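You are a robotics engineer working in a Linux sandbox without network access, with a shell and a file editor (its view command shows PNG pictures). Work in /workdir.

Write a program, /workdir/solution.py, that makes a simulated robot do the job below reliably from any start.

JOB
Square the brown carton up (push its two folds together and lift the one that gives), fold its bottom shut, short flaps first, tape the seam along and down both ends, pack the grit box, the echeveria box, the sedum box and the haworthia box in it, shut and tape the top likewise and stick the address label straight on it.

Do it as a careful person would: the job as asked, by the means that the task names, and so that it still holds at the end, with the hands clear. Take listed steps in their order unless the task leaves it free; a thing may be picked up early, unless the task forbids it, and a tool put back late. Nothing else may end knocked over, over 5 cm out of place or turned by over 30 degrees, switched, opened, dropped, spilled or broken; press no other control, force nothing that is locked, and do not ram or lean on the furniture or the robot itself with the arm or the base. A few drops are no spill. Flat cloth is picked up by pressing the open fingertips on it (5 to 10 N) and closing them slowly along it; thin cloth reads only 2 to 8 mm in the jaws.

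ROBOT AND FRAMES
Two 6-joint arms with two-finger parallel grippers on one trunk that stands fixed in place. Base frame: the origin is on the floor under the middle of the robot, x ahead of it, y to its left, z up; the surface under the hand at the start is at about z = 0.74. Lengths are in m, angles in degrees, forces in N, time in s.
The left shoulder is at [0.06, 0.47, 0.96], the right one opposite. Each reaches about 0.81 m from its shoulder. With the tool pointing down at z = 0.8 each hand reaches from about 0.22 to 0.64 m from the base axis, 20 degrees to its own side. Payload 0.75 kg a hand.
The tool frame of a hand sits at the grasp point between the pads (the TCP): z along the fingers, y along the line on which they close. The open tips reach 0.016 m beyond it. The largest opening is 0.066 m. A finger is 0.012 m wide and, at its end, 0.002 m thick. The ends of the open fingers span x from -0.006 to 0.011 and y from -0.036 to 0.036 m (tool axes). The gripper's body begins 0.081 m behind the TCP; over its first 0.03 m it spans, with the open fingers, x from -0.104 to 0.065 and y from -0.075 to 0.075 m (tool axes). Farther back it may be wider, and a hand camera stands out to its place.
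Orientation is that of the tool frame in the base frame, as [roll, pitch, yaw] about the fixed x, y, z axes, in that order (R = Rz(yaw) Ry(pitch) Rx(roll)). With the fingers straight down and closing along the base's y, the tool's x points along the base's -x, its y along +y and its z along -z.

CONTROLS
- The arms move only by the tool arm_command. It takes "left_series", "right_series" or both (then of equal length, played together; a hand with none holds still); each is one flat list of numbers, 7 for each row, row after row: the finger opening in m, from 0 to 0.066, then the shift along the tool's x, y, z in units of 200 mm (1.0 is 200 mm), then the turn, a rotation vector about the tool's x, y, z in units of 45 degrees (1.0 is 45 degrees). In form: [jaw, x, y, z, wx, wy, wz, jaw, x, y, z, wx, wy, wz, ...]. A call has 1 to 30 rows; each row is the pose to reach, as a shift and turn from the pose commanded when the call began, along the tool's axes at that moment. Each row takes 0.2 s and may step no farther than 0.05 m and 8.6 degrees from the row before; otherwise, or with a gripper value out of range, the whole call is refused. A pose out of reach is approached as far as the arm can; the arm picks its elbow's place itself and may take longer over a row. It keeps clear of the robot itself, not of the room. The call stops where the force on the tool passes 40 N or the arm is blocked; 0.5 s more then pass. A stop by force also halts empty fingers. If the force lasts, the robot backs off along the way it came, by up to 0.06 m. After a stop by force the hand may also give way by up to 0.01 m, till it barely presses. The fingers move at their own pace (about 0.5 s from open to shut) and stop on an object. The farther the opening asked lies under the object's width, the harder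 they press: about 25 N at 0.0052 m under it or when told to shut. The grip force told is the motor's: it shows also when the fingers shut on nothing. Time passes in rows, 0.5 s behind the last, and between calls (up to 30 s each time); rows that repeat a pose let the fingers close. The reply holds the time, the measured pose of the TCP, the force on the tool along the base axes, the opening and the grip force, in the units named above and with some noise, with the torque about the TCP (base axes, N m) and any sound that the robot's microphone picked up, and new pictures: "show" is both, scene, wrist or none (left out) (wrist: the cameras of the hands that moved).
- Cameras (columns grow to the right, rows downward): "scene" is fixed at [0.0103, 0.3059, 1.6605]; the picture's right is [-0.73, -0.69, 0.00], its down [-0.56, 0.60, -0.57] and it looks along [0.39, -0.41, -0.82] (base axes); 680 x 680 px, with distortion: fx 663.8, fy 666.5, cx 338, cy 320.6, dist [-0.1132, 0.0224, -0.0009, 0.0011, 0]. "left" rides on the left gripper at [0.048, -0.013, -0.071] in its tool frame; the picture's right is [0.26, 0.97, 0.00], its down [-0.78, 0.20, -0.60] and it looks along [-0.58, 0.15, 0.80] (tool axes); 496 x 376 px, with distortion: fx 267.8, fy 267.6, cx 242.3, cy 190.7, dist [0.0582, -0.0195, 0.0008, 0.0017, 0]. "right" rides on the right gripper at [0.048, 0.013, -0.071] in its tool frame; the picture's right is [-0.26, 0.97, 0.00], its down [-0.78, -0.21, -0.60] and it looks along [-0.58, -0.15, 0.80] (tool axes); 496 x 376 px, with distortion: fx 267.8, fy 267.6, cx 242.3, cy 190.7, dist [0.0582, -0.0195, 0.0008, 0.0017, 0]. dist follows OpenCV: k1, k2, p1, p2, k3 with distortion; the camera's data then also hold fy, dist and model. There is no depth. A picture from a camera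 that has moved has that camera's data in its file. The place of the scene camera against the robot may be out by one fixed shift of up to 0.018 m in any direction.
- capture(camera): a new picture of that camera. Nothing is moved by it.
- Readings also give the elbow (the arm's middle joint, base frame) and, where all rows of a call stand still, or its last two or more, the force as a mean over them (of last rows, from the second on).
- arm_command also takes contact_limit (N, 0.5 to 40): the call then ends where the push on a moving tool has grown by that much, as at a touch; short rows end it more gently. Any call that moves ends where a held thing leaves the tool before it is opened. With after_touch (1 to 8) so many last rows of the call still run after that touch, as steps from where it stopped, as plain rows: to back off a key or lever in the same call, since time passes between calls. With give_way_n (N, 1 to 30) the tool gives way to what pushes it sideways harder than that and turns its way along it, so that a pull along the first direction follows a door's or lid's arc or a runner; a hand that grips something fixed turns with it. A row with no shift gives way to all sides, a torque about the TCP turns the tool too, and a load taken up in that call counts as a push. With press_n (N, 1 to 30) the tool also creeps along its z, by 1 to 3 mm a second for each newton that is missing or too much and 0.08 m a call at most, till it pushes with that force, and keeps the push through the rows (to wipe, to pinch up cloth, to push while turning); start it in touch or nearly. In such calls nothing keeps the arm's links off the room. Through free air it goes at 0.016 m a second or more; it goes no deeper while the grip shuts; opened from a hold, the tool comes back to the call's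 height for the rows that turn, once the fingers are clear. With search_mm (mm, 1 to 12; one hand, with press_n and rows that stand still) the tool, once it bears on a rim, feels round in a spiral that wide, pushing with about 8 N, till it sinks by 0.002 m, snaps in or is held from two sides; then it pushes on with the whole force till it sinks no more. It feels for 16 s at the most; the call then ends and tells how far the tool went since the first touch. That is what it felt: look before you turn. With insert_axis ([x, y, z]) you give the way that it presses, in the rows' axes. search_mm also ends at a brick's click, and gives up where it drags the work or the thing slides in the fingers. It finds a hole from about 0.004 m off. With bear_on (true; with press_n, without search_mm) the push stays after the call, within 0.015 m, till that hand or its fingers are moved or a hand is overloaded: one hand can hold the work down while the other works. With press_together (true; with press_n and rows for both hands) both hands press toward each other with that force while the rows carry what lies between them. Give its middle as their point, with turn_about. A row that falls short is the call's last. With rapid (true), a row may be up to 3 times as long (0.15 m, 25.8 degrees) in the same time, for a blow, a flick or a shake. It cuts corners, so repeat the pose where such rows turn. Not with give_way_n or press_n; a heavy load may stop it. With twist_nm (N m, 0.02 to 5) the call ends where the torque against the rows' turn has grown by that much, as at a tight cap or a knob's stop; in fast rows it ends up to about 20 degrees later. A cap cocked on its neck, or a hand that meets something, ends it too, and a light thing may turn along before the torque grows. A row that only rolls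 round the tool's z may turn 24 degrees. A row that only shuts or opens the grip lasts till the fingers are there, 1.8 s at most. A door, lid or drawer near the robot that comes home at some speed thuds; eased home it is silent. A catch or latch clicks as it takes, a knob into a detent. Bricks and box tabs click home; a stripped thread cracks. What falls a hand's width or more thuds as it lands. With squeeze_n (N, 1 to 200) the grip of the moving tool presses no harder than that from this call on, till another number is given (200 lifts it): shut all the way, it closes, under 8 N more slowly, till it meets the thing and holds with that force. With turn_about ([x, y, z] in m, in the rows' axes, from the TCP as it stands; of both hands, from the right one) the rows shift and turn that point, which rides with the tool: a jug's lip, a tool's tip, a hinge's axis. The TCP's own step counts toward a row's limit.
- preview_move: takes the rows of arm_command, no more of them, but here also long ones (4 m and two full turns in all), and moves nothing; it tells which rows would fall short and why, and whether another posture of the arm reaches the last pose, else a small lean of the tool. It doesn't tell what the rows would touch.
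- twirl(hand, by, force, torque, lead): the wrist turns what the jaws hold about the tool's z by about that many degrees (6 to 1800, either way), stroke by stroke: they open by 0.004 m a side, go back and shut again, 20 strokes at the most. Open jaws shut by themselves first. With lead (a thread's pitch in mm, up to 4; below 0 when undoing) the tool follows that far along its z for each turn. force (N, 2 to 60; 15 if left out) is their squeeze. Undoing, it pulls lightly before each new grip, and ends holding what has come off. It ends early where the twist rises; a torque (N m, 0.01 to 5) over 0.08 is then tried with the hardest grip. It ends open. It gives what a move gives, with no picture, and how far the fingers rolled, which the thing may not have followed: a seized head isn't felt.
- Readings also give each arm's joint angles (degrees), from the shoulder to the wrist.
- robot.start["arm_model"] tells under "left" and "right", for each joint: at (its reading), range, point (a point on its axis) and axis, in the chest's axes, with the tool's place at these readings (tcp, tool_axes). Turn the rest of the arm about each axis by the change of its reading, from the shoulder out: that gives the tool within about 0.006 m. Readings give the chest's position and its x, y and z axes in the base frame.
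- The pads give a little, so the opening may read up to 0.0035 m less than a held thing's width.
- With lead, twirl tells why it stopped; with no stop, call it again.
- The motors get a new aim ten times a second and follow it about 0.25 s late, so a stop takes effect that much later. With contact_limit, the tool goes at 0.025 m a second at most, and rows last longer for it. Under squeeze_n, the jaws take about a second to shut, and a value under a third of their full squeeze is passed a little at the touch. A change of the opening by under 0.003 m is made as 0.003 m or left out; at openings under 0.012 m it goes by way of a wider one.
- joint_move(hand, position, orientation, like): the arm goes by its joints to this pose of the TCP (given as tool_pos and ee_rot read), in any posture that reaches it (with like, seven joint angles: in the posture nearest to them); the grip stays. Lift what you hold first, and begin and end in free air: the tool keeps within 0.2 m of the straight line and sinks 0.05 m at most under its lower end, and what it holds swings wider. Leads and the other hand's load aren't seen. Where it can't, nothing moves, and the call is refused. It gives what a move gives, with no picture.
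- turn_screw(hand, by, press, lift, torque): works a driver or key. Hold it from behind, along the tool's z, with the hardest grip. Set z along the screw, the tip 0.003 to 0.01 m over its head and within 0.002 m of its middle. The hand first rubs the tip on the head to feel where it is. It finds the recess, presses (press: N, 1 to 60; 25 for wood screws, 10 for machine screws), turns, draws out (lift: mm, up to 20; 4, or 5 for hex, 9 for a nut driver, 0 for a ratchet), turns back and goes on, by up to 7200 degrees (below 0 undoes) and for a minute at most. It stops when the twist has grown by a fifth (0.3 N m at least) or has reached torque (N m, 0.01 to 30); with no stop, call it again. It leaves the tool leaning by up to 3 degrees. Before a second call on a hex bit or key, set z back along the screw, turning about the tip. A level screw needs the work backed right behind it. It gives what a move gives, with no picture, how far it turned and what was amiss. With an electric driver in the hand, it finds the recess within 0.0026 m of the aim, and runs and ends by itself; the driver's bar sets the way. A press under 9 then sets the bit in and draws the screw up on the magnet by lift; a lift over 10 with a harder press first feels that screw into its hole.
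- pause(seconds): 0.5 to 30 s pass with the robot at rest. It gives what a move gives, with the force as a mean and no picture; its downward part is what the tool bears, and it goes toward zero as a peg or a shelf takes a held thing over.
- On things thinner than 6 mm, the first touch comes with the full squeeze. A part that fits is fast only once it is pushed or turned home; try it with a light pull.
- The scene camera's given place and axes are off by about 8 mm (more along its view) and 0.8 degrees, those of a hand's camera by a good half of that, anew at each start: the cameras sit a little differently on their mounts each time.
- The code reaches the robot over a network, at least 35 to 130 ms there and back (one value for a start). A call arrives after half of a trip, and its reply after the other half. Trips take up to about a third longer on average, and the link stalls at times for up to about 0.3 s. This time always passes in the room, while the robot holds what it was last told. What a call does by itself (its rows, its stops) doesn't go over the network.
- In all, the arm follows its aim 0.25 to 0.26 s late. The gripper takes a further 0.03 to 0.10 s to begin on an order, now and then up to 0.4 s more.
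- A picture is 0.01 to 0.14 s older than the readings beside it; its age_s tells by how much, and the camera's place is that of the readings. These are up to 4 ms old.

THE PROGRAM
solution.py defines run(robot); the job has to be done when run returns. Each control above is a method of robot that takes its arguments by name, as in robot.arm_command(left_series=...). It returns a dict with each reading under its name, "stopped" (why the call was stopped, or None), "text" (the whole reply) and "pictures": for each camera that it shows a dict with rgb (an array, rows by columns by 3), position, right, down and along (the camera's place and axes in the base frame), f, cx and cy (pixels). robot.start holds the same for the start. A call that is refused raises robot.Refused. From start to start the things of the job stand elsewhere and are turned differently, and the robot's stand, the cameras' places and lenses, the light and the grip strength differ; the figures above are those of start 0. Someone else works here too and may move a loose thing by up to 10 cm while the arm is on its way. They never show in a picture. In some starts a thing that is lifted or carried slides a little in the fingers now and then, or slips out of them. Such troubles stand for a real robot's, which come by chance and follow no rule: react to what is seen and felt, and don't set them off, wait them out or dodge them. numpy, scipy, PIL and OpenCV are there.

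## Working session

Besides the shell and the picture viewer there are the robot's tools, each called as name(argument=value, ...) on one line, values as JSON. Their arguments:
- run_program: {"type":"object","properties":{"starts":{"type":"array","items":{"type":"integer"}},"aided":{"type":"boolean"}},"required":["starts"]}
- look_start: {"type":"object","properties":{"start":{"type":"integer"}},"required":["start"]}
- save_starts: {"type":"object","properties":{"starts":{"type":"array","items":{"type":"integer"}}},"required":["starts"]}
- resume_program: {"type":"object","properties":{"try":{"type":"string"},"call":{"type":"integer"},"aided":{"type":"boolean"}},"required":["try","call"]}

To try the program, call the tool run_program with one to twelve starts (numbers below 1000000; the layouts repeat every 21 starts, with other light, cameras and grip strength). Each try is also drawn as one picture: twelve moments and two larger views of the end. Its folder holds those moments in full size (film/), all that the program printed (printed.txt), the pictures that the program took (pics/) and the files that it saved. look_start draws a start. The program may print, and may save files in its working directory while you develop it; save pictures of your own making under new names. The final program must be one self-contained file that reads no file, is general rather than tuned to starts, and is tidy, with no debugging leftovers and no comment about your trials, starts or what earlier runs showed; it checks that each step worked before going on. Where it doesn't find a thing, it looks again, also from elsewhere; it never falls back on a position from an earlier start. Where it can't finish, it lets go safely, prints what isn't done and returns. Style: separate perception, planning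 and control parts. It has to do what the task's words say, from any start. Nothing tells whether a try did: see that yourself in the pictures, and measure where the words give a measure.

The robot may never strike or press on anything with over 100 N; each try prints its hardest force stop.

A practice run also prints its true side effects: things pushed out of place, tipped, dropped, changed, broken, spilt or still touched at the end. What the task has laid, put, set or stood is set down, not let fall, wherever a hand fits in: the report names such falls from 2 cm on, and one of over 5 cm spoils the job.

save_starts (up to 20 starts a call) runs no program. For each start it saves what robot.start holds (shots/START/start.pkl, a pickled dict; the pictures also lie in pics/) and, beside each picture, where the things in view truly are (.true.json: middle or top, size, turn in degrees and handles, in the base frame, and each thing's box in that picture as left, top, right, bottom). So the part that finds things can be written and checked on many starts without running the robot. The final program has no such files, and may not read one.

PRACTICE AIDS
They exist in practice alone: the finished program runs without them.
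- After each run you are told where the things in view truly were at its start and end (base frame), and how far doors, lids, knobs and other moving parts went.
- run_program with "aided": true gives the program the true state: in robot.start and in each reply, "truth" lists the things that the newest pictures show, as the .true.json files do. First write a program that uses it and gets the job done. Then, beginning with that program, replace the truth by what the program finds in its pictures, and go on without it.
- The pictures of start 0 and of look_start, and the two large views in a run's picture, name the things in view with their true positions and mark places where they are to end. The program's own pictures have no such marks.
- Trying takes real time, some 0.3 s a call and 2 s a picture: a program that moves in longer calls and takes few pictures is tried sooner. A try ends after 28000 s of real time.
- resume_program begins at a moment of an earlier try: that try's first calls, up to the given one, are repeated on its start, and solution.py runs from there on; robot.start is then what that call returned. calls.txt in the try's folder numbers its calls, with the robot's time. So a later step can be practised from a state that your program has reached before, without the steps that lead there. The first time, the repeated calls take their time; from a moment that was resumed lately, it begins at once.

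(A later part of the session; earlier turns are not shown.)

run_program(starts=[44,45,47,48,53,55,56,75])

```text
start 44: the program ran to its end; ended at 569 s after 412 calls; force stops 0; side effects: none; picture: runs/081_start44/film.png
truly, at the start (base frame, m): brown carton middle [0.451, -0.049, 0.742], turned -82.0 degrees; grit box middle [0.572, 0.273, 0.756], turned -1.0 degrees; brown carton inside top [0.409, -0.055, 0.818], turned -82.0 degrees; echeveria box middle [0.447, 0.158, 0.76], turned 149.0 degrees; sedum box middle [0.429, 0.274, 0.76], turned 9.0 degrees; haworthia box middle [0.57, 0.146, 0.76], turned -144.0 degrees; address label middle [0.673, 0.18, 0.815], turned -77.0 degrees; brown carton left bottom flap middle [0.364, -0.026, 0.748], turned to 0.0 degrees (shut 90.0, open 0.0); brown carton front bottom flap middle [0.366, -0.061, 0.742], turned to 0.0 degrees (shut 90.0, open 0.0); brown carton left wall middle [0.446, -0.014, 0.748], turned to 2.0 degrees (shut 90.0, open 0.0); brown carton back bottom flap middle [0.388, -0.21, 0.751], turned to 0.0 degrees (shut 90.0, open 0.0); brown carton right bottom flap middle [0.397, -0.244, 0.744], turned to -0.0 degrees (shut 90.0, open 0.0); brown carton back wall middle [0.473, -0.197, 0.751], turned to 178.0 degrees (shut 90.0, open 0.0); brown carton left top flap middle [0.527, -0.002, 0.748], turned to 0.0 degrees (shut 90.0, open 0.0); brown carton front top flap middle [0.536, -0.036, 0.742], turned to 0.0 degrees (shut 90.0, open 0.0); brown carton right wall middle [0.478, -0.232, 0.744], turned to 2.0 degrees (shut 90.0, open 0.0)
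truly, at the end (base frame, m): brown carton middle [0.343, -0.21, 0.864], turned -50.0 degrees; grit box middle [0.572, 0.273, 0.756], turned -1.0 degrees; brown carton inside top [0.401, -0.16, 0.906], turned -50.0 degrees; echeveria box middle [0.469, 0.374, 0.76], turned -165.0 degrees; haworthia box middle [0.57, 0.146, 0.76], turned -144.0 degrees; address label middle [0.673, 0.18, 0.815], turned -77.0 degrees; brown carton front bottom flap middle [0.343, -0.21, 0.95], turned to 0.3 degrees (shut 90.0, open 0.0); brown carton right bottom flap middle [0.451, -0.218, 0.915], turned to 79.5 degrees (shut 90.0, open 0.0); brown carton right wall middle [0.475, -0.248, 0.864], turned to 88.3 degrees (shut 90.0, open 0.0); red tape gun middle [0.551, -0.443, 0.769], turned 9.0 degrees; brown carton right top flap middle [0.475, -0.248, 0.782], turned to -0.0 degrees (shut 90.0, open 0.0); brown carton back bottom flap middle [0.463, -0.114, 0.95], turned to 0.3 degrees (shut 90.0, open 0.0); brown carton front top flap middle [0.343, -0.209, 0.778], turned to 1.5 degrees (shut 90.0, open 0.0); brown carton left bottom flap middle [0.355, -0.106, 0.912], turned to 84.8 degrees (shut 90.0, open 0.0)
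truly, parts that move: brown carton left bottom flap turns from 90 (shut) to 0 (open) degrees: 0 at the start, 0 to 140 on the way, 84.8 at the end; brown carton front bottom flap turns from 90 (shut) to 0 (open) degrees: 0 at the start, 0 to 0.3 on the way, 0.3 at the end; brown carton left wall turns from 90 (shut) to 0 (open) degrees: 2 at the start, 2 to 135 on the way, 88.3 at the end; brown carton back bottom flap turns from 90 (shut) to 0 (open) degrees: 0 at the start, -0.1 to 0.3 on the way, 0.3 at the end; brown carton right bottom flap turns from 90 (shut) to 0 (open) degrees: -0 at the start, -0 to 132 on the way, 79.5 at the end; brown carton back wall turns from 90 (shut) to 0 (open) degrees: 178 at the start, 45 to 178 on the way, 91.7 at the end; brown carton left top flap turns from 90 (shut) to 0 (open) degrees: 0 at the start, 0 to 0 on the way, 0 at the end; brown carton front top flap turns from 90 (shut) to 0 (open) degrees: 0 at the start, 0 to 1.5 on the way, 1.5 at the end
Could not fold the short bottom flaps: a short flap still stands up.
Could not fold the short bottom flaps: a short flap still stands up.
Could not fold the short bottom flaps: a short flap still stands up.
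Could not fold the short bottom flaps: a short flap still stands up.
Not done: fold the short bottom flaps; shut and tape the bottom; turn the carton over; spread the top flaps; pack the grit box; pack the echeveria box; pack the sedum box; pack the haworthia box; see where the carton stands; fold the short top flaps; shut and tape the top; stick the label on; take the hands away.

start 45: the program ran to its end; ended at 1799 s after 1289 calls; force stops 0; side effects: none; picture: runs/081_start45/film.png
truly, at the start (base frame, m): brown carton middle [0.447, -0.096, 0.742], turned -65.0 degrees; grit box middle [0.429, 0.358, 0.756], turned 18.0 degrees; brown carton inside top [0.409, -0.114, 0.818], turned -65.0 degrees; echeveria box middle [0.357, 0.162, 0.76], turned -179.0 degrees; sedum box middle [0.387, 0.26, 0.76], turned -179.0 degrees; haworthia box middle [0.491, 0.144, 0.76], turned -26.0 degrees; address label middle [0.607, 0.055, 0.815], turned -91.0 degrees; brown carton left bottom flap middle [0.357, -0.099, 0.748], turned to 0.0 degrees (shut 90.0, open 0.0); brown carton front bottom flap middle [0.369, -0.133, 0.742], turned to 0.0 degrees (shut 90.0, open 0.0); brown carton left wall middle [0.432, -0.064, 0.748], turned to 2.0 degrees (shut 90.0, open 0.0); brown carton left top flap middle [0.506, -0.028, 0.748], turned to 0.0 degrees (shut 90.0, open 0.0); brown carton back bottom flap middle [0.433, -0.268, 0.751], turned to 0.0 degrees (shut 90.0, open 0.0); brown carton front top flap middle [0.525, -0.059, 0.742], turned to 0.0 degrees (shut 90.0, open 0.0); brown carton back wall middle [0.511, -0.231, 0.751], turned to 178.0 degrees (shut 90.0, open 0.0); brown carton right bottom flap middle [0.452, -0.298, 0.744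], turned to -0.0 degrees (shut 90.0, open 0.0); label feeder middle [0.64, 0.055, 0.777], turned -91.0 degrees
truly, at the end (base frame, m): brown carton middle [0.465, -0.103, 0.79], turned -48.0 degrees; address label middle [0.429, -0.129, 0.84], turned -138.0 degrees; red tape gun middle [0.516, -0.484, 0.769], turned 35.0 degrees; brown carton right top flap middle [0.456, -0.206, 0.834], turned to 90.0 degrees (shut 90.0, open 0.0); brown carton back top flap middle [0.376, -0.176, 0.838], turned to 90.3 degrees (shut 90.0, open 0.0); brown carton right wall middle [0.481, -0.236, 0.79], turned to 92.0 degrees (shut 90.0, open 0.0); brown carton back wall middle [0.347, -0.202, 0.79], turned to 88.0 degrees (shut 90.0, open 0.0)
truly, parts that move: brown carton left bottom flap turns from 90 (shut) to 0 (open) degrees: 0 at the start, 0 to 136 on the way, 89.7 at the end; brown carton front bottom flap turns from 90 (shut) to 0 (open) degrees: 0 at the start, -1.8 to 90.3 on the way, 90 at the end; brown carton left wall turns from 90 (shut) to 0 (open) degrees: 2 at the start, 2 to 135 on the way, 92 at the end; brown carton left top flap turns from 90 (shut) to 0 (open) degrees: 0 at the start, 0 to 127 on the way, 90 at the end; brown carton back bottom flap turns from 90 (shut) to 0 (open) degrees: 0 at the start, -4.2 to 90.3 on the way, 90 at the end; brown carton front top flap turns from 90 (shut) to 0 (open) degrees: 0 at the start, -44.1 to 90.3 on the way, 90.3 at the end; brown carton back wall turns from 90 (shut) to 0 (open) degrees: 178 at the start, 45 to 178 on the way, 88 at the end; brown carton right bottom flap turns from 90 (shut) to 0 (open) degrees: -0 at the start, -0 to 131.7 on the way, 89.7 at the end
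Could not square the carton up: there is no room to square the carton.
Could not square the carton up: there is no room to square the carton.
The job is done.

start 47: the program ran to its end; ended at 1340 s after 858 calls; force stops 0; side effects: none; picture: runs/081_start47/film.png
truly, at the start (base frame, m): grit box middle [0.529, 0.253, 0.756], turned 47.0 degrees; brown carton inside top [0.438, -0.105, 0.818], turned -90.0 degrees; echeveria box middle [0.355, 0.061, 0.76], turned -24.0 degrees; sedum box middle [0.396, 0.205, 0.76], turned 85.0 degrees; haworthia box middle [0.532, 0.089, 0.76], turned 101.0 degrees; address label middle [0.628, 0.12, 0.815], turned -90.0 degrees; brown carton front bottom flap middle [0.394, -0.105, 0.742], turned to 0.0 degrees (shut 90.0, open 0.0); brown carton left bottom flap middle [0.398, -0.07, 0.748], turned to 0.0 degrees (shut 90.0, open 0.0); brown carton back bottom flap middle [0.394, -0.255, 0.751], turned to 0.0 degrees (shut 90.0, open 0.0); brown carton left wall middle [0.48, -0.07, 0.748], turned to 2.0 degrees (shut 90.0, open 0.0); brown carton right bottom flap middle [0.397, -0.29, 0.744], turned to -0.0 degrees (shut 90.0, open 0.0); brown carton back wall middle [0.48, -0.255, 0.751], turned to 178.0 degrees (shut 90.0, open 0.0); brown carton right wall middle [0.48, -0.29, 0.744], turned to 2.0 degrees (shut 90.0, open 0.0); brown carton left top flap middle [0.562, -0.07, 0.748], turned to 0.0 degrees (shut 90.0, open 0.0); brown carton front top flap middle [0.566, -0.105, 0.742], turned to 0.0 degrees (shut 90.0, open 0.0); brown carton back top flap middle [0.566, -0.255, 0.751], turned to 0.0 degrees (shut 90.0, open 0.0)
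truly, at the end (base frame, m): brown carton middle [0.469, -0.104, 0.79], turned -46.0 degrees; address label middle [0.433, -0.13, 0.84], turned -136.0 degrees; red tape gun middle [0.529, -0.507, 0.769], turned 11.0 degrees; brown carton right top flap middle [0.464, -0.208, 0.834], turned to 89.9 degrees (shut 90.0, open 0.0); brown carton back top flap middle [0.382, -0.181, 0.838], turned to 90.2 degrees (shut 90.0, open 0.0); brown carton back wall middle [0.354, -0.207, 0.79], turned to 87.9 degrees (shut 90.0, open 0.0); brown carton right wall middle [0.489, -0.236, 0.79], turned to 92.1 degrees (shut 90.0, open 0.0)
truly, parts that move: brown carton front bottom flap turns from 90 (shut) to 0 (open) degrees: 0 at the start, -2.1 to 90.3 on the way, 90 at the end; brown carton left bottom flap turns from 90 (shut) to 0 (open) degrees: 0 at the start, 0 to 134.3 on the way, 89.7 at the end; brown carton back bottom flap turns from 90 (shut) to 0 (open) degrees: 0 at the start, -2.2 to 90.3 on the way, 90 at the end; brown carton left wall turns from 90 (shut) to 0 (open) degrees: 2 at the start, 2 to 135 on the way, 92.1 at the end; brown carton right bottom flap turns from 90 (shut) to 0 (open) degrees: -0 at the start, -0 to 128.2 on the way, 89.7 at the end; brown carton back wall turns from 90 (shut) to 0 (open) degrees: 178 at the start, 45 to 178 on the way, 87.9 at the end; brown carton right wall turns from 90 (shut) to 0 (open) degrees: 2 at the start, 2 to 135 on the way, 92.1 at the end; brown carton left top flap turns from 90 (shut) to 0 (open) degrees: 0 at the start, 0 to 127 on the way, 89.9 at the end
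Could not square the carton up: the left arm was stopped on its way.
The job is done.

start 48: the program ran to its end; ended at 1278 s after 996 calls; force stops 0; side effects: post haworthia on the floor; post haworthia was dropped, not set down; picture: runs/081_start48/film.png
truly, at the start (base frame, m): brown carton middle [0.485, -0.139, 0.742], turned -104.0 degrees; grit box middle [0.582, 0.19, 0.756], turned -86.0 degrees; brown carton inside top [0.444, -0.128, 0.818], turned -104.0 degrees; echeveria box middle [0.369, 0.156, 0.76], turned -20.0 degrees; sedum box middle [0.471, 0.264, 0.76], turned 117.0 degrees; haworthia box middle [0.503, 0.052, 0.76], turned 179.0 degrees; address label middle [0.662, 0.095, 0.815], turned -79.0 degrees; brown carton left bottom flap middle [0.414, -0.085, 0.748], turned to 0.0 degrees (shut 90.0, open 0.0); brown carton front bottom flap middle [0.401, -0.118, 0.742], turned to 0.0 degrees (shut 90.0, open 0.0); brown carton back bottom flap middle [0.365, -0.263, 0.751], turned to 0.0 degrees (shut 90.0, open 0.0); brown carton left wall middle [0.494, -0.104, 0.748], turned to 2.0 degrees (shut 90.0, open 0.0); brown carton back wall middle [0.449, -0.284, 0.751], turned to 178.0 degrees (shut 90.0, open 0.0); brown carton left top flap middle [0.574, -0.124, 0.748], turned to 0.0 degrees (shut 90.0, open 0.0); brown carton front top flap middle [0.569, -0.159, 0.742], turned to 0.0 degrees (shut 90.0, open 0.0); brown carton back top flap middle [0.533, -0.305, 0.751], turned to 0.0 degrees (shut 90.0, open 0.0)
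truly, at the end (base frame, m): brown carton middle [0.468, -0.092, 0.79], turned -47.0 degrees; grit box middle [0.478, -0.15, 0.763], turned 131.0 degrees; brown carton inside top [0.412, -0.144, 0.748], turned -47.0 degrees; echeveria box middle [0.399, -0.08, 0.767], turned 128.0 degrees; sedum box middle [0.432, -0.198, 0.767], turned 135.0 degrees; address label middle [0.662, 0.095, 0.815], turned -79.0 degrees; brown carton back top flap middle [0.333, -0.209, 0.867], turned to -40.8 degrees (shut 90.0, open 0.0); brown carton right top flap middle [0.486, -0.224, 0.872], turned to -0.0 degrees (shut 90.0, open 0.0); red tape gun middle [0.547, -0.518, 0.769], turned 2.0 degrees; brown carton back wall middle [0.351, -0.192, 0.79], turned to 87.6 degrees (shut 90.0, open 0.0); brown carton right wall middle [0.486, -0.224, 0.79], turned to 92.4 degrees (shut 90.0, open 0.0)
truly, parts that move: brown carton left bottom flap turns from 90 (shut) to 0 (open) degrees: 0 at the start, 0 to 132.3 on the way, 89.9 at the end; brown carton front bottom flap turns from 90 (shut) to 0 (open) degrees: 0 at the start, -0.2 to 90.3 on the way, 90.2 at the end; brown carton back bottom flap turns from 90 (shut) to 0 (open) degrees: 0 at the start, -0.8 to 90.3 on the way, 90.2 at the end; brown carton left wall turns from 90 (shut) to 0 (open) degrees: 2 at the start, 2 to 135 on the way, 92.4 at the end; brown carton back wall turns from 90 (shut) to 0 (open) degrees: 178 at the start, 45 to 178 on the way, 87.6 at the end; brown carton left top flap turns from 90 (shut) to 0 (open) degrees: 0 at the start, 0 to 0 on the way, 0 at the end; brown carton front top flap turns from 90 (shut) to 0 (open) degrees: 0 at the start, -54.7 to 2.7 on the way, -27.9 at the end; brown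 carton back top flap turns from 90 (shut) to 0 (open) degrees: 0 at the start, -73.3 to 0.8 on the way, -40.8 at the end
Could not square the carton up: a move was stopped: stopped in row 5 (left hand): the held thing left the tool; the commanded pose is now the measured one.
Could not pack the haworthia box: a move was stopped: stopped in row 6 (right hand): the held thing left the tool; the commanded pose is now the measured one.
Could not pack the haworthia box: the haworthia cannot be found.
Could not pack the haworthia box: the haworthia cannot be found.
Could not pack the haworthia box: the haworthia cannot be found.
Not done: pack the haworthia box; see where the carton stands; fold the short top flaps; shut and tape the top; stick the label on; take the hands away.

start 53: the program ran to its end; ended at 1283 s after 828 calls; force stops 0; side effects: none; picture: runs/081_start53/film.png
truly, at the start (base frame, m): brown carton middle [0.413, -0.126, 0.742], turned -96.0 degrees; grit box middle [0.463, 0.155, 0.756], turned 92.0 degrees; brown carton inside top [0.371, -0.122, 0.818], turned -96.0 degrees; echeveria box middle [0.351, 0.087, 0.76], turned -63.0 degrees; sedum box middle [0.385, 0.266, 0.76], turned -77.0 degrees; haworthia box middle [0.485, 0.033, 0.76], turned 178.0 degrees; address label middle [0.562, 0.193, 0.815], turned -103.0 degrees; label feeder middle [0.594, 0.186, 0.777], turned -103.0 degrees; brown carton left bottom flap middle [0.335, -0.083, 0.748], turned to 0.0 degrees (shut 90.0, open 0.0); brown carton front bottom flap middle [0.327, -0.118, 0.742], turned to 0.0 degrees (shut 90.0, open 0.0); brown carton left wall middle [0.417, -0.091, 0.748], turned to 2.0 degrees (shut 90.0, open 0.0); brown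 carton back bottom flap middle [0.313, -0.267, 0.751], turned to 0.0 degrees (shut 90.0, open 0.0); brown carton right bottom flap middle [0.313, -0.302, 0.744], turned to -0.0 degrees (shut 90.0, open 0.0); brown carton back wall middle [0.399, -0.275, 0.751], turned to 178.0 degrees (shut 90.0, open 0.0); brown carton left top flap middle [0.499, -0.099, 0.748], turned to 0.0 degrees (shut 90.0, open 0.0); brown carton front top flap middle [0.499, -0.135, 0.742], turned to 0.0 degrees (shut 90.0, open 0.0)
truly, at the end (base frame, m): brown carton middle [0.452, -0.116, 0.79], turned -46.0 degrees; address label middle [0.416, -0.144, 0.84], turned -137.0 degrees; red tape gun middle [0.481, -0.553, 0.769], turned 33.0 degrees; brown carton right top flap middle [0.447, -0.219, 0.834], turned to 90.0 degrees (shut 90.0, open 0.0); brown carton back top flap middle [0.365, -0.192, 0.838], turned to 90.2 degrees (shut 90.0, open 0.0); brown carton back wall middle [0.337, -0.219, 0.79], turned to 87.9 degrees (shut 90.0, open 0.0); brown carton right wall middle [0.472, -0.248, 0.79], turned to 92.1 degrees (shut 90.0, open 0.0)
truly, parts that move: brown carton left bottom flap turns from 90 (shut) to 0 (open) degrees: 0 at the start, 0 to 133.5 on the way, 89.7 at the end; brown carton front bottom flap turns from 90 (shut) to 0 (open) degrees: 0 at the start, -1 to 90.3 on the way, 90 at the end; brown carton left wall turns from 90 (shut) to 0 (open) degrees: 2 at the start, 2 to 135 on the way, 92.1 at the end; brown carton back bottom flap turns from 90 (shut) to 0 (open) degrees: 0 at the start, -2.2 to 90.3 on the way, 90 at the end; brown carton right bottom flap turns from 90 (shut) to 0 (open) degrees: -0 at the start, -0 to 131.7 on the way, 89.7 at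 the end; brown carton back wall turns from 90 (shut) to 0 (open) degrees: 178 at the start, 45 to 178 on the way, 87.9 at the end; brown carton left top flap turns from 90 (shut) to 0 (open) degrees: 0 at the start, 0 to 127 on the way, 90 at the end; brown carton front top flap turns from 90 (shut) to 0 (open) degrees: 0 at the start, -36.2 to 90.3 on the way, 90.3 at the end
Could not shut and tape the bottom: the right arm cannot reach [0.256 0.011 1.21 ].
The job is done.

start 55: the program ran to its end; ended at 1568 s after 1051 calls; force stops 0; side effects: none; picture: runs/081_start55/film.png
truly, at the start (base frame, m): brown carton middle [0.43, -0.155, 0.742], turned -90.0 degrees; grit box middle [0.615, -0.047, 0.756], turned 151.0 degrees; brown carton inside top [0.388, -0.155, 0.818], turned -90.0 degrees; echeveria box middle [0.28, 0.183, 0.76], turned 100.0 degrees; sedum box middle [0.469, 0.041, 0.76], turned 115.0 degrees; haworthia box middle [0.427, 0.211, 0.76], turned -160.0 degrees; address label middle [0.578, 0.07, 0.815], turned -90.0 degrees; brown carton left bottom flap middle [0.348, -0.12, 0.748], turned to 0.0 degrees (shut 90.0, open 0.0); brown carton front bottom flap middle [0.344, -0.155, 0.742], turned to 0.0 degrees (shut 90.0, open 0.0); brown carton left wall middle [0.43, -0.12, 0.748], turned to 2.0 degrees (shut 90.0, open 0.0); brown carton back bottom flap middle [0.344, -0.305, 0.751], turned to 0.0 degrees (shut 90.0, open 0.0); brown carton left top flap middle [0.512, -0.12, 0.748], turned to 0.0 degrees (shut 90.0, open 0.0); brown carton back wall middle [0.43, -0.305, 0.751], turned to 178.0 degrees (shut 90.0, open 0.0); brown carton front top flap middle [0.516, -0.155, 0.742], turned to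 0.0 degrees (shut 90.0, open 0.0); brown carton right bottom flap middle [0.347, -0.34, 0.744], turned to -0.0 degrees (shut 90.0, open 0.0); brown carton right wall middle [0.43, -0.34, 0.744], turned to 2.0 degrees (shut 90.0, open 0.0)
truly, at the end (base frame, m): brown carton middle [0.464, -0.104, 0.79], turned -44.0 degrees; address label middle [0.431, -0.131, 0.84], turned -134.0 degrees; red tape gun middle [0.478, -0.558, 0.769], turned 11.0 degrees; brown carton right top flap middle [0.463, -0.207, 0.834], turned to 89.9 degrees (shut 90.0, open 0.0); brown carton back top flap middle [0.38, -0.182, 0.838], turned to 90.2 degrees (shut 90.0, open 0.0); brown carton back wall middle [0.353, -0.21, 0.79], turned to 87.8 degrees (shut 90.0, open 0.0); brown carton right wall middle [0.489, -0.235, 0.79], turned to 92.2 degrees (shut 90.0, open 0.0); brown carton front top flap middle [0.438, -0.131, 0.838], turned to 90.2 degrees (shut 90.0, open 0.0)
truly, parts that move: brown carton left bottom flap turns from 90 (shut) to 0 (open) degrees: 0 at the start, 0 to 135.8 on the way, 89.7 at the end; brown carton front bottom flap turns from 90 (shut) to 0 (open) degrees: 0 at the start, -0.7 to 90.3 on the way, 90 at the end; brown carton left wall turns from 90 (shut) to 0 (open) degrees: 2 at the start, 2 to 135 on the way, 92.2 at the end; brown carton back bottom flap turns from 90 (shut) to 0 (open) degrees: 0 at the start, -5.9 to 90.3 on the way, 90 at the end; brown carton left top flap turns from 90 (shut) to 0 (open) degrees: 0 at the start, 0 to 127 on the way, 89.9 at the end; brown carton back wall turns from 90 (shut) to 0 (open) degrees: 178 at the start, 45 to 178 on the way, 87.8 at the end; brown carton front top flap turns from 90 (shut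) to 0 (open) degrees: 0 at the start, -51.9 to 90.3 on the way, 90.2 at the end; brown carton right bottom flap turns from 90 (shut) to 0 (open) degrees: -0 at the start, -0.1 to 131.6 on the way, 89.7 at the end
The job is done.

start 56: the program ran to its end; ended at 1274 s after 846 calls; force stops 0; side effects: none; picture: runs/081_start56/film.png
truly, at the start (base frame, m): brown carton middle [0.49, -0.086, 0.742], turned -94.0 degrees; grit box middle [0.445, 0.189, 0.756], turned 165.0 degrees; brown carton inside top [0.448, -0.083, 0.818], turned -94.0 degrees; echeveria box middle [0.421, 0.079, 0.76], turned 0.0 degrees; sedum box middle [0.336, 0.214, 0.76], turned 69.0 degrees; haworthia box middle [0.547, 0.096, 0.76], turned -31.0 degrees; address label middle [0.669, 0.128, 0.815], turned -74.0 degrees; brown carton left bottom flap middle [0.41, -0.045, 0.748], turned to 0.0 degrees (shut 90.0, open 0.0); brown carton front bottom flap middle [0.404, -0.079, 0.742], turned to 0.0 degrees (shut 90.0, open 0.0); brown carton back bottom flap middle [0.393, -0.229, 0.751], turned to 0.0 degrees (shut 90.0, open 0.0); brown carton left wall middle [0.492, -0.051, 0.748], turned to 2.0 degrees (shut 90.0, open 0.0); brown carton right bottom flap middle [0.394, -0.264, 0.744], turned to -0.0 degrees (shut 90.0, open 0.0); brown carton back wall middle [0.479, -0.235, 0.751], turned to 178.0 degrees (shut 90.0, open 0.0); label feeder middle [0.701, 0.137, 0.777], turned -74.0 degrees; brown carton left top flap middle [0.575, -0.056, 0.748], turned to 0.0 degrees (shut 90.0, open 0.0); brown carton right wall middle [0.477, -0.27, 0.744], turned to 2.0 degrees (shut 90.0, open 0.0)
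truly, at the end (base frame, m): brown carton middle [0.466, -0.101, 0.79], turned -44.0 degrees; address label middle [0.436, -0.129, 0.84], turned -136.0 degrees; brown carton right top flap middle [0.464, -0.204, 0.834], turned to 90.0 degrees (shut 90.0, open 0.0); brown carton back top flap middle [0.381, -0.18, 0.838], turned to 90.2 degrees (shut 90.0, open 0.0); red tape gun middle [0.58, -0.533, 0.769], turned 17.0 degrees; brown carton back wall middle [0.355, -0.208, 0.79], turned to 87.9 degrees (shut 90.0, open 0.0); brown carton right wall middle [0.491, -0.232, 0.79], turned to 92.1 degrees (shut 90.0, open 0.0)
truly, parts that move: brown carton left bottom flap turns from 90 (shut) to 0 (open) degrees: 0 at the start, 0 to 133.3 on the way, 89.7 at the end; brown carton front bottom flap turns from 90 (shut) to 0 (open) degrees: 0 at the start, -2.4 to 90.3 on the way, 90 at the end; brown carton back bottom flap turns from 90 (shut) to 0 (open) degrees: 0 at the start, -5.5 to 90.3 on the way, 90 at the end; brown carton left wall turns from 90 (shut) to 0 (open) degrees: 2 at the start, 2 to 135 on the way, 92.1 at the end; brown carton right bottom flap turns from 90 (shut) to 0 (open) degrees: -0 at the start, -0 to 130.6 on the way, 89.7 at the end; brown carton back wall turns from 90 (shut) to 0 (open) degrees: 178 at the start, 45 to 178 on the way, 87.9 at the end; brown carton left top flap turns from 90 (shut) to 0 (open) degrees: 0 at the start, 0 to 126.9 on the way, 90 at the end; brown carton right wall turns from 90 (shut) to 0 (open) degrees: 2 at the start, 2 to 135 on the way, 92.1 at the end
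The job is done.

start 75: the program ran to its end; ended at 1750 s after 1170 calls; force stops 0; side effects: none; picture: runs/081_start75/film.png
truly, at the start (base frame, m): grit box middle [0.367, 0.151, 0.756], turned -27.0 degrees; brown carton inside top [0.449, -0.165, 0.818], turned -99.0 degrees; echeveria box middle [0.391, 0.046, 0.76], turned 121.0 degrees; sedum box middle [0.481, 0.239, 0.76], turned -19.0 degrees; haworthia box middle [0.533, 0.013, 0.76], turned 23.0 degrees; address label middle [0.629, 0.142, 0.815], turned -68.0 degrees; brown carton front bottom flap middle [0.405, -0.157, 0.742], turned to 0.0 degrees (shut 90.0, open 0.0); brown carton left bottom flap middle [0.415, -0.123, 0.748], turned to 0.0 degrees (shut 90.0, open 0.0); brown carton back bottom flap middle [0.381, -0.305, 0.751], turned to 0.0 degrees (shut 90.0, open 0.0); brown carton left wall middle [0.496, -0.137, 0.748], turned to 2.0 degrees (shut 90.0, open 0.0); brown carton right bottom flap middle [0.379, -0.341, 0.744], turned to -0.0 degrees (shut 90.0, open 0.0); brown carton back wall middle [0.466, -0.319, 0.751], turned to 178.0 degrees (shut 90.0, open 0.0); brown carton right wall middle [0.46, -0.354, 0.744], turned to 2.0 degrees (shut 90.0, open 0.0); label feeder middle [0.66, 0.155, 0.777], turned -68.0 degrees; brown carton left top flap middle [0.578, -0.15, 0.748], turned to 0.0 degrees (shut 90.0, open 0.0); brown carton front top flap middle [0.576, -0.186, 0.742], turned to 0.0 degrees (shut 90.0, open 0.0)
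truly, at the end (base frame, m): brown carton middle [0.46, -0.105, 0.79], turned -51.0 degrees; address label middle [0.424, -0.128, 0.84], turned -143.0 degrees; brown carton right top flap middle [0.446, -0.207, 0.834], turned to 90.0 degrees (shut 90.0, open 0.0); brown carton back top flap middle [0.367, -0.173, 0.838], turned to 90.2 degrees (shut 90.0, open 0.0); brown carton right wall middle [0.468, -0.238, 0.79], turned to 91.8 degrees (shut 90.0, open 0.0); brown carton back wall middle [0.337, -0.197, 0.79], turned to 88.2 degrees (shut 90.0, open 0.0); red tape gun middle [0.61, -0.587, 0.769], turned 19.0 degrees
truly, parts that move: brown carton front bottom flap turns from 90 (shut) to 0 (open) degrees: 0 at the start, -1.5 to 90.3 on the way, 90 at the end; brown carton left bottom flap turns from 90 (shut) to 0 (open) degrees: 0 at the start, 0 to 137.2 on the way, 89.7 at the end; brown carton back bottom flap turns from 90 (shut) to 0 (open) degrees: 0 at the start, -2.6 to 90.3 on the way, 90 at the end; brown carton left wall turns from 90 (shut) to 0 (open) degrees: 2 at the start, 2 to 135 on the way, 91.8 at the end; brown carton right bottom flap turns from 90 (shut) to 0 (open) degrees: -0 at the start, -0 to 133.7 on the way, 89.7 at the end; brown carton back wall turns from 90 (shut) to 0 (open) degrees: 178 at the start, 45 to 178 on the way, 88.2 at the end; brown carton right wall turns from 90 (shut) to 0 (open) degrees: 2 at the start, 2 to 135 on the way, 91.8 at the end; brown carton left top flap turns from 90 (shut) to 0 (open) degrees: 0 at the start, 0 to 127 on the way, 90 at the end
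Could not shut and tape the bottom: a move was stopped: stopped in row 15 (right hand): the held thing left the tool; the commanded pose is now the measured one.
While backing out, the tape gun has left the hand.
Could not pack the grit box: a move was stopped: stopped in row 6 (left hand): the held thing left the tool; the commanded pose is now the measured one.
Could not pack the sedum box: a move was stopped: stopped in row 5 (right hand): the held thing left the tool; the commanded pose is now the measured one.
Could not pack the haworthia box: the haworthia box does not go down to its place.
Could not shut and tape the top: a move was stopped: stopped in row 10 (right hand): the held thing left the tool; the commanded pose is now the measured one.
While backing out, the tape gun has left the hand.
The job is done.
```

```bash
cd /workdir; cp solution.py old/solution_081.py; cp -r src old/src_081; ls runs/081_start48 runs/081_start48/pics | head -30; cat runs/081_start48/printed.txt; cut -c1-200 runs/081_start48/calls.txt | sed -n 1,12p; cat dev/st.py; cat tmp/v.py; cat dev/vw.py
```

```text
runs/081_start48:
calls.txt
film
film.png
pics
printed.txt
solution.py

runs/081_start48/pics:
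000_left.json
000_left.png
000_right.json
000_right.png
000_scene.json
000_scene.png
011_left.json
011_left.png
012_scene.json
012_scene.png
015_left.json
015_left.png
016_scene.json
016_scene.png
019_left.json
019_left.png
020_scene.json
020_scene.png
024_left.json
024_left.png
025_scene.json
Could not square the carton up: a move was stopped: stopped in row 5 (left hand): the held thing left the tool; the commanded pose is now the measured one.
Could not pack the haworthia box: a move was stopped: stopped in row 6 (right hand): the held thing left the tool; the commanded pose is now the measured one.
Could not pack the haworthia box: the haworthia cannot be found.
Could not pack the haworthia box: the haworthia cannot be found.
Could not pack the haworthia box: the haworthia cannot be found.
Not done: pack the haworthia box; see where the carton stands; fold the short top flaps; shut and tape the top; stick the label on; take the hands away.
1 1.4 s joint_move
2 2.6 s joint_move
3 3.8 s joint_move
4 5.0 s joint_move
5 6.1 s joint_move
6 7.4 s joint_move
7 8.6 s joint_move
8 9.7 s joint_move
9 10.8 s pause
10 10.8 s capture
11 10.9 s capture
12 13.0 s joint_move
"""offline: load a saved state.  from st import *; j = load('036', 124)"""
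import sys, pickle, types; sys.path.insert(0, '/workdir/dev')
import build as _b
exec(compile(_b.source() + open('/workdir/dev/harness.py').read(), 'all_src', 'exec'))
DEV.dry = True
def load(run, n): return dev_load(types.SimpleNamespace(), run, n)
"""v.py RUN cols scale n1 n2 ... : pictures by call number (scene ones cropped round the carton)"""
from vw import *
import sys
V = views(sys.argv[1]); cols, sc = int(sys.argv[2]), float(sys.argv[3]); ims = []
if not sys.argv[4:]: print(' '.join('%d%s' % (v.meta['n'], v.name[0]) for v in V)); sys.exit()
for n in map(int, sys.argv[4:]):
    v = min(V, key=lambda v: abs(v.meta['n'] - n))
    if v.name == 'scene':
        c = np.clip(v.project(vec(0.42, -0.16, 0.85)).astype(int), (165, 125), (680 - 165, 680 - 125)); im = canvas(v, sc * 1.5, (c[0] - 165, c[1] - 125, c[0] + 165, c[1] + 125))[0]
    else: im = canvas(v, sc)[0]
    cv2.putText(im, '%d %s' % (v.meta['n'], v.meta['tag']), (4, 14), 0, 0.45, (255, 255, 0), 1); ims.append(im)
sheet(ims, cols)
"""load the views of a run: V = views('042') -> list of View with .meta, calibrated"""
from st import *
import glob, pickle, os
def views(run, cal=None):
    d = '/workdir/runs/' + run if os.path.isdir('/workdir/runs/' + run) else glob.glob('/workdir/runs/%s*' % run)[0]; x, M = pickle.load(open(d + '/views.pkl', 'rb'))
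    F = sorted(glob.glob(d + '/pics/*.png'), key=lambda f: int(f.split('/')[-1].split('_')[0])); ims = {}
    for f in F:
        im = cv2.imread(f)[..., ::-1].copy(); ims.setdefault(int(im.astype(np.int64).sum()), (im, f))
    C = Calibration(); C.x = x if cal is None else cal; out = []
    for m in M:
        if m['sum'] not in ims: continue
        K = m['K']; pic = dict(rgb=ims[m['sum']][0], position=m['told'][0], right=m['told'][1][0], down=m['told'][1][1], along=m['told'][1][2], f=K[0, 0], fy=K[1, 1], cx=K[0, 2], cy=K[1, 2], dist=m['dist'])
        v = View(m['name'], pic, None if m['name'] == 'scene' else m['read'][m['name']]); C.place(v)
        v.meta = m; v.file = ims[m['sum']][1]; v.q = {h: m['read'][h] + C.offsets(h) for h in HANDS}; hide_robot(v, v.q, m['jaw']); out.append(v)
    if len({v.name for v in out}) == 3: C.balance([v for c in C.casts for v in [v for v in out if v.name == c][:12]]); [C.place(v) for v in out]
    global CAL; CAL = C
    return out
def sheet(ims, cols, name='/workdir/tmp/m.png'):
    H = max(i.shape[0] for i in ims); W = max(i.shape[1] for i in ims); M = np.zeros(((len(ims) + cols - 1) // cols * H, cols * W, 3), np.uint8)
    for k, im in enumerate(ims): M[k // cols * H:k // cols * H + im.shape[0], k % cols * W:k % cols * W + im.shape[1]] = im
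    cv2.imwrite(name, M[..., ::-1])
def canvas(v, s=1.0, box=None):
    x0, y0, x1, y1 = box or (0, 0, v.rgb.shape[1], v.rgb.shape[0])
    im = cv2.resize(v.rgb[y0:y1, x0:x1], None, fx=s, fy=s, interpolation=cv2.INTER_CUBIC if s >= 1 else cv2.INTER_AREA)
    return im, lambda P: ((v.project(P) - (x0, y0) + 0.5) * s - 0.5)
def dots(im, px, col, r=1):
    for p in np.reshape(px, (-1, 2)):
        if np.abs(p).max() < 5000: cv2.circle(im, (int(p[0] * 8), int(p[1] * 8)), int(r * 8), col, -1, cv2.LINE_AA, 3)
```

View /workdir/runs/081_start48/film.png

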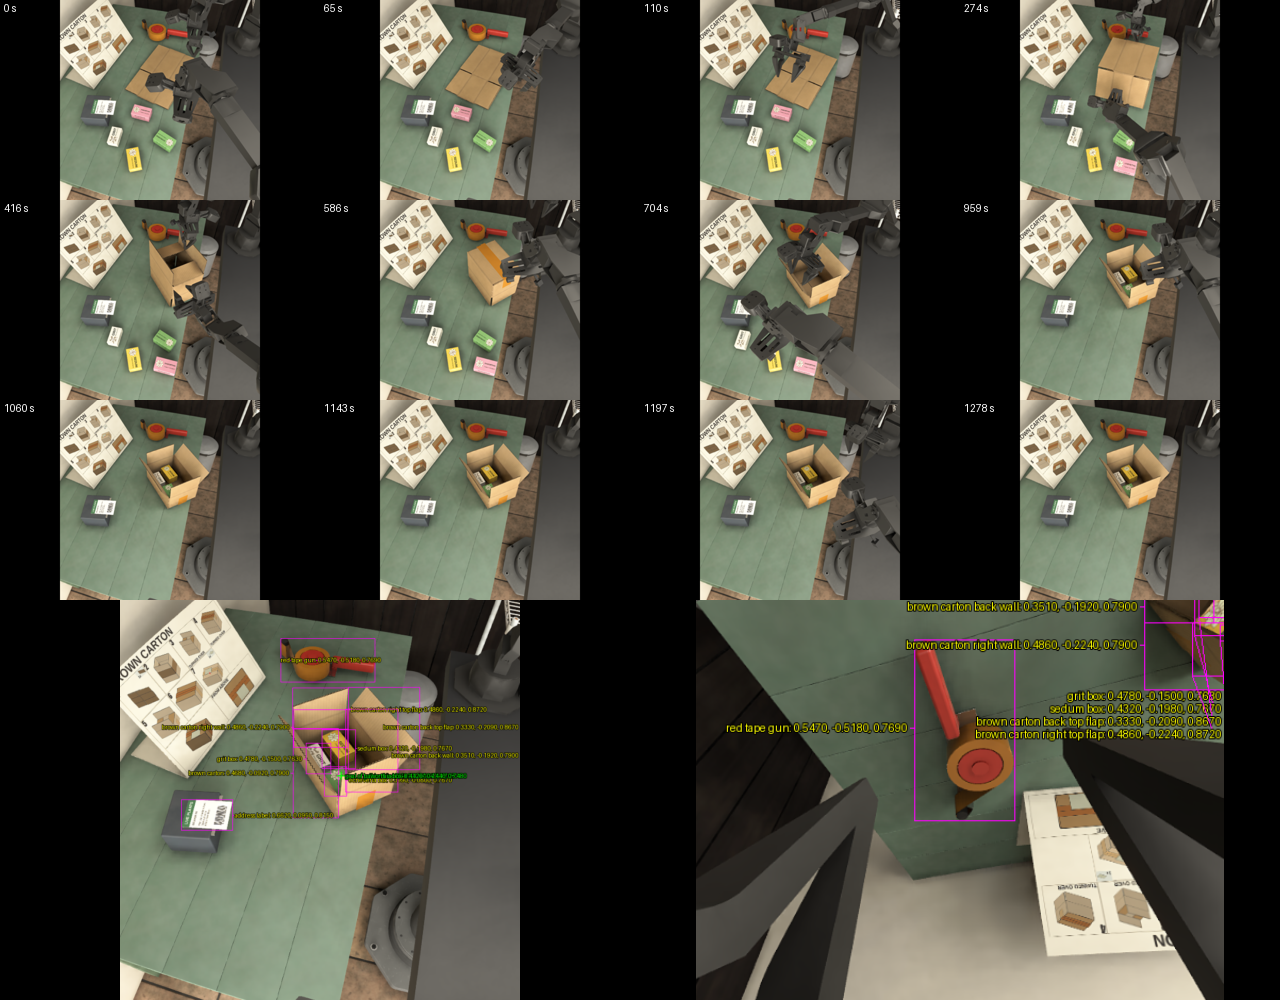

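View /workdir/runs/081_start44/film.png

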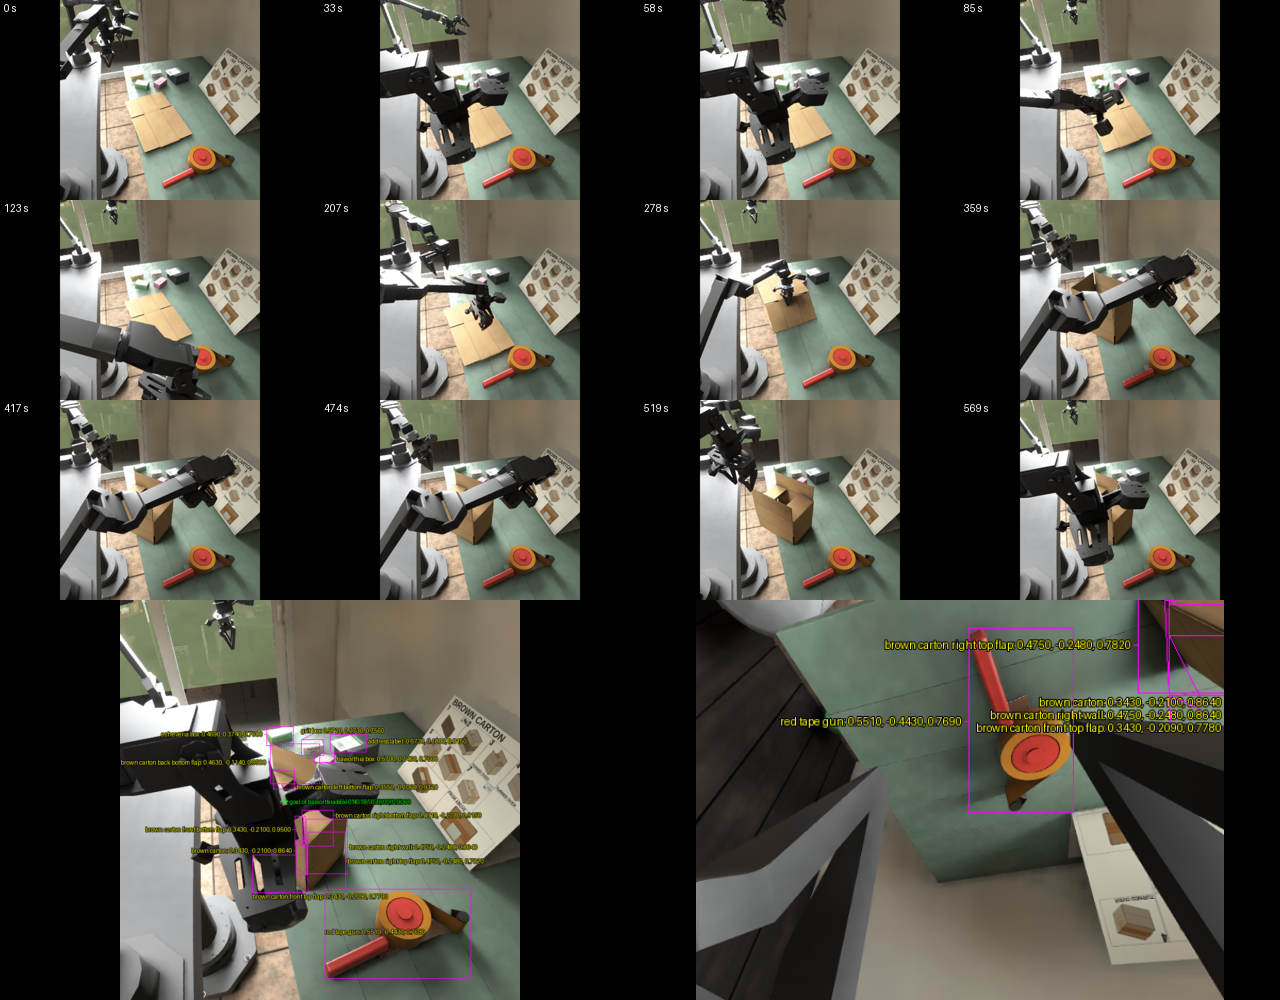

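```bash
cd /workdir && awk '$2>880 && $2<985' runs/081_start48/calls.txt | cut -c1-160 | tr '\n' ';'; echo; ls runs/081_start48/pics | grep png | tail -150 | tr '\n' ' '; cat src/3c_boxes.py; cat runs/081_start48/pics/024_left.json
```

```text
605 880.8 s arm_command;606 882.0 s joint_move;607 883.2 s joint_move;608 885.9 s arm_command;609 887.5 s arm_command;610 889.1 s arm_command;611 892.1 s arm_command;612 893.1 s pause;613 893.2 s capture;614 895.3 s joint_move;615 896.5 s joint_move;616 897.6 s joint_move;617 898.8 s joint_move;618 899.9 s joint_move;619 901.2 s pause;620 901.3 s capture;621 903.4 s arm_command;622 904.5 s pause;623 904.7 s capture;624 907.6 s arm_command;625 909.4 s arm_command;626 910.5 s joint_move;627 911.7 s joint_move;628 912.6 s arm_command;629 915.0 s arm_command;630 916.6 s arm_command;631 918.1 s arm_command;632 919.4 s joint_move;633 920.5 s joint_move;634 921.7 s joint_move;635 922.9 s arm_command;636 924.1 s joint_move;637 925.3 s joint_move;638 926.5 s joint_move;639 927.8 s joint_move;640 928.9 s joint_move;641 929.9 s pause;642 930.0 s capture;643 932.0 s arm_command;644 933.1 s pause;645 933.1 s capture;646 936.2 s arm_command;647 938.3 s arm_command;648 939.8 s arm_command;649 940.6 s joint_move;650 941.6 s joint_move;651 943.4 s arm_command;652 944.3 s arm_command;653 945.4 s joint_move;654 946.6 s joint_move;655 947.8 s joint_move;656 949.0 s joint_move;657 950.3 s joint_move;658 951.2 s joint_move;659 952.4 s joint_move;660 953.6 s joint_move;661 954.8 s joint_move;662 955.8 s pause;663 955.9 s capture;664 957.6 s joint_move;665 958.7 s pause;666 958.7 s capture;667 958.8 s capture;668 961.5 s joint_move;669 962.6 s joint_move;670 963.8 s joint_move;671 965.2 s joint_move;672 966.6 s joint_move;673 968.0 s joint_move;674 968.9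 s joint_move;675 969.9 s pause;676 970.0 s capture;677 971.5 s joint_move;678 972.9 s joint_move;679 973.9 s pause;680 974.0 s capture;681 975.0 s joint_move;682 976.7 s joint_move;683 978.4 s joint_move;684 979.5 s pause;685 979.5 s capture;686 979.6 s capture;687 981.6 s joint_move;688 983.0 s joint_move;689 984.3 s joint_move;
197_scene.png 201_left.png 204_left.png 221_left.png 222_right.png 223_scene.png 229_left.png 234_right.png 235_scene.png 242_left.png 243_right.png 244_scene.png 267_left.png 271_right.png 272_scene.png 280_right.png 281_scene.png 293_left.png 299_right.png 300_scene.png 309_left.png 310_right.png 311_scene.png 320_left.png 326_right.png 327_scene.png 334_left.png 335_right.png 336_scene.png 364_right.png 365_scene.png 366_left.png 374_right.png 382_left.png 383_scene.png 414_left.png 421_right.png 422_scene.png 427_right.png 435_left.png 436_right.png 437_scene.png 451_left.png 459_right.png 460_scene.png 471_left.png 472_right.png 473_scene.png 488_left.png 494_right.png 495_scene.png 500_left.png 504_left.png 509_right.png 510_scene.png 517_left.png 520_left.png 540_right.png 543_right.png 554_right.png 561_left.png 564_left.png 584_right.png 587_right.png 591_right.png 605_right.png 611_left.png 614_left.png 635_right.png 638_right.png 648_right.png 655_left.png 658_left.png 678_right.png 681_right.png 699_left.png 702_right.png 703_scene.png 712_right.png 716_left.png 721_right.png 722_scene.png 727_right.png 731_right.png 734_right.png 740_left.png 743_left.png 747_left.png 751_scene.png 755_right.png 759_right.png 762_right.png 769_left.png 772_left.png 776_left.png 780_scene.png 784_right.png 788_right.png 791_right.png 797_left.png 800_left.png 804_left.png 808_scene.png 812_left.png 815_right.png 816_scene.png 824_right.png 828_left.png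 833_right.png 834_scene.png 839_right.png 843_right.png 846_right.png 852_left.png 855_left.png 859_left.png 863_scene.png 867_right.png 871_right.png 874_right.png 881_left.png 884_left.png 888_left.png 892_scene.png 896_right.png 900_right.png 903_right.png 909_left.png 912_left.png 916_left.png 920_scene.png 924_left.png 927_right.png 928_scene.png 936_right.png 940_left.png 945_right.png 946_scene.png 951_right.png 955_right.png 958_right.png 964_left.png 967_left.png 971_left.png 975_scene.png 979_right.png 983_right.png 986_right.png 993_left.png 996_left.png # ----------------------------------------------------------------------------
# Planning: where and how the boxes are taken and put
# ----------------------------------------------------------------------------

@dataclass(frozen=True)
class Grasp:
    """The fingers across a box's width: how they are turned against its length, leaned along
    it and tilted across it, and how far they are from its middle."""
    turn: float
    lean: float
    tilt: float = 0.0
    offset: float = 0.0

    def way(self, box):
        axes = box.R @ rz(self.turn)
        R = axes @ rx(self.tilt) @ aim(0, self.lean)
        down = tip_goal(box.centre + axes @ vec(self.offset, 0, 0.015 * sin(abs(self.tilt)) - 0.001),
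                        R, OPEN)
        return [down.shifted(0.025 * UP - 0.05 * R[:, 2]), down]

    @property
    def askew(self):
        return abs(wrap(self.turn, 180))

    def span(self, size):
        """The opening that the box needs."""
        return (size[1] + 0.02 * sin(self.askew)) / cos(self.askew) + size[2] / 2 * sin(abs(self.tilt))

    def settled(self):
        """The grasp once the fingers have drawn the box partly square."""
        return replace(self, tilt=self.tilt / 2, turn=self.turn - wrap(self.turn, 180) / 2)

    def held(self, size):
        """The box in the tool's axes."""
        down = self.settled().way(Block(np.zeros(3), np.eye(3), size))[-1]
        return Block(-down.p @ down.R, down.R.T, size)


BOX_SQUEEZE, PACKING_LEAN, HANDOVER_PLACE = 10, -6, (0.37, 0.08, 0)
MOVING_GRASPS = {Grasp(flip + askew, lean, tilt, -shift * np.sign(lean)):
                 abs(lean) / 150 + abs(tilt) / 30 + abs(askew) / 35 + 12 * shift
                 for flip in (0, 180) for askew in (0, 12, -12, 24, -24) for tilt in (0, 12, -12)
                 for lean in (0, 10, 20, 30, 40, 50, 58, -10, -20, -30) for shift in (0.018, 0)}
PACKING_GRASPS = {Grasp(flip, PACKING_LEAN + more, 0, 0.011): abs(more) / 30
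                  for flip in (0, 180) for more in (0, -7, 7, -14, 14)}


def rated_grasps(hand, box, grasps, room):
    """The grasps that the hand can take, each with its merit less its cost, best first."""
    merits = {grasp: merit(hand, grasp.way(box), room, True) for grasp in grasps
              if grasp.span(box.size) < OPEN - 0.004}
    return sorted(((value - grasps[grasp], grasp) for grasp, value in merits.items() if value > 0),
                  key=lambda pair: -pair[0])


def free_spots(size, table, room, xs, ys, margin):
    """Places on the table where a box stands clear of the room."""
    spots = (Block(vec(x, y, TABLE + size[2] / 2), rz(yaw), size)
             for x, y, yaw in grid_points(xs, ys, range(0, 180, 15))
             if table.distance(vec(x, y, table.centre[2])) < -0.005 - margin)
    return [spot for spot in spots if room.gap(spot.lattice(), 0, table=False) > margin]


def handover_spots(size, table, room):
    """Places from which the right hand can pack a box, each with its merit."""
    nearest = max(0.29, table.corners()[:, 0].min() + 0.03)
    rated = ((rated_grasps("right", spot, PACKING_GRASPS, room), spot)
             for spot in free_spots(size, table, room, np.arange(nearest, 0.5, 0.02),
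                                    np.arange(0.01, 0.14, 0.02), 0.02))
    return [(grasps[0][0], spot) for grasps, spot in rated if grasps]


def spare_spots(box, table, room):
    """Places to keep a box, rated by how near they are to it and to the left hand."""
    spots = free_spots(box.size, table, room, np.arange(0.29, 0.6, 0.03),
                       np.arange(0.02, 0.45, 0.03), 0.03)
    return [(-norm(spot.centre - box.centre) - 2 * max(0.5, norm(spot.centre - SHOULDER["left"])),
             spot) for spot in spots]


def best_transfer(box, spots, room):
    """The hand, grasp and place that best take a box to one of the rated spots; or None."""
    best, best_value = None, -math.inf
    spots = sorted(spots, key=lambda pair: -pair[0])
    for hand in HANDS:
        for value, grasp in rated_grasps(hand, box, MOVING_GRASPS, room)[:10]:
            for worth, spot in spots:
                if value + worth < best_value + 0.02:
                    break
                for place in (spot, replace(spot, R=spot.R @ rz(180))):
                    landing = merit(hand, grasp.settled().way(place), room, True)
                    total = value + worth + landing - 1 - abs(wrap(place.yaw - box.yaw)) / 900
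                    if landing > 0 and total > best_value:
                        best, best_value = (hand, grasp, place), total
    return best


def packing_way(rim, slot, held):
    """From over the carton down to one of its four places. The fingers widen toward the hand,
    so it tilts to the middle, with its camera's housing that way too."""
    end = (1, -1)[slot % 2]
    tilt, ys = (16, (0.012, 0.026, 0.036, 0.037)) if slot < 2 else (-4, (-0.02, -0.03, -0.03, -0.022))
    R = rim.R @ rx(tilt) @ aim(90 + 90 * end, PACKING_LEAN)
    floor = TABLE + CARD - (held.corners() @ R[2]).min() + R[2, 2] * TIP - rim.centre[2]
    return [tip_goal(rim.at(x * end, y, floor + rise), R, 0.0)
            for x, y, rise in zip((0.024, 0.034, 0.039, 0.039), ys, (0.188, 0.1, 0.03, 0))]
{"position": [0.2849, 0.2223, 1.1036], "right": [0.5466, -0.5546, 0.6274], "down": [-0.7196, -0.6943, 0.0132], "along": [0.4283, -0.4586, -0.7786], "f": 267.8, "cx": 242.3, "cy": 190.7, "fy": 267.6, "dist": [0.0582, -0.0195, 0.0008, 0.0017, 0], "model": "radial", "age_s": 0.105}
```

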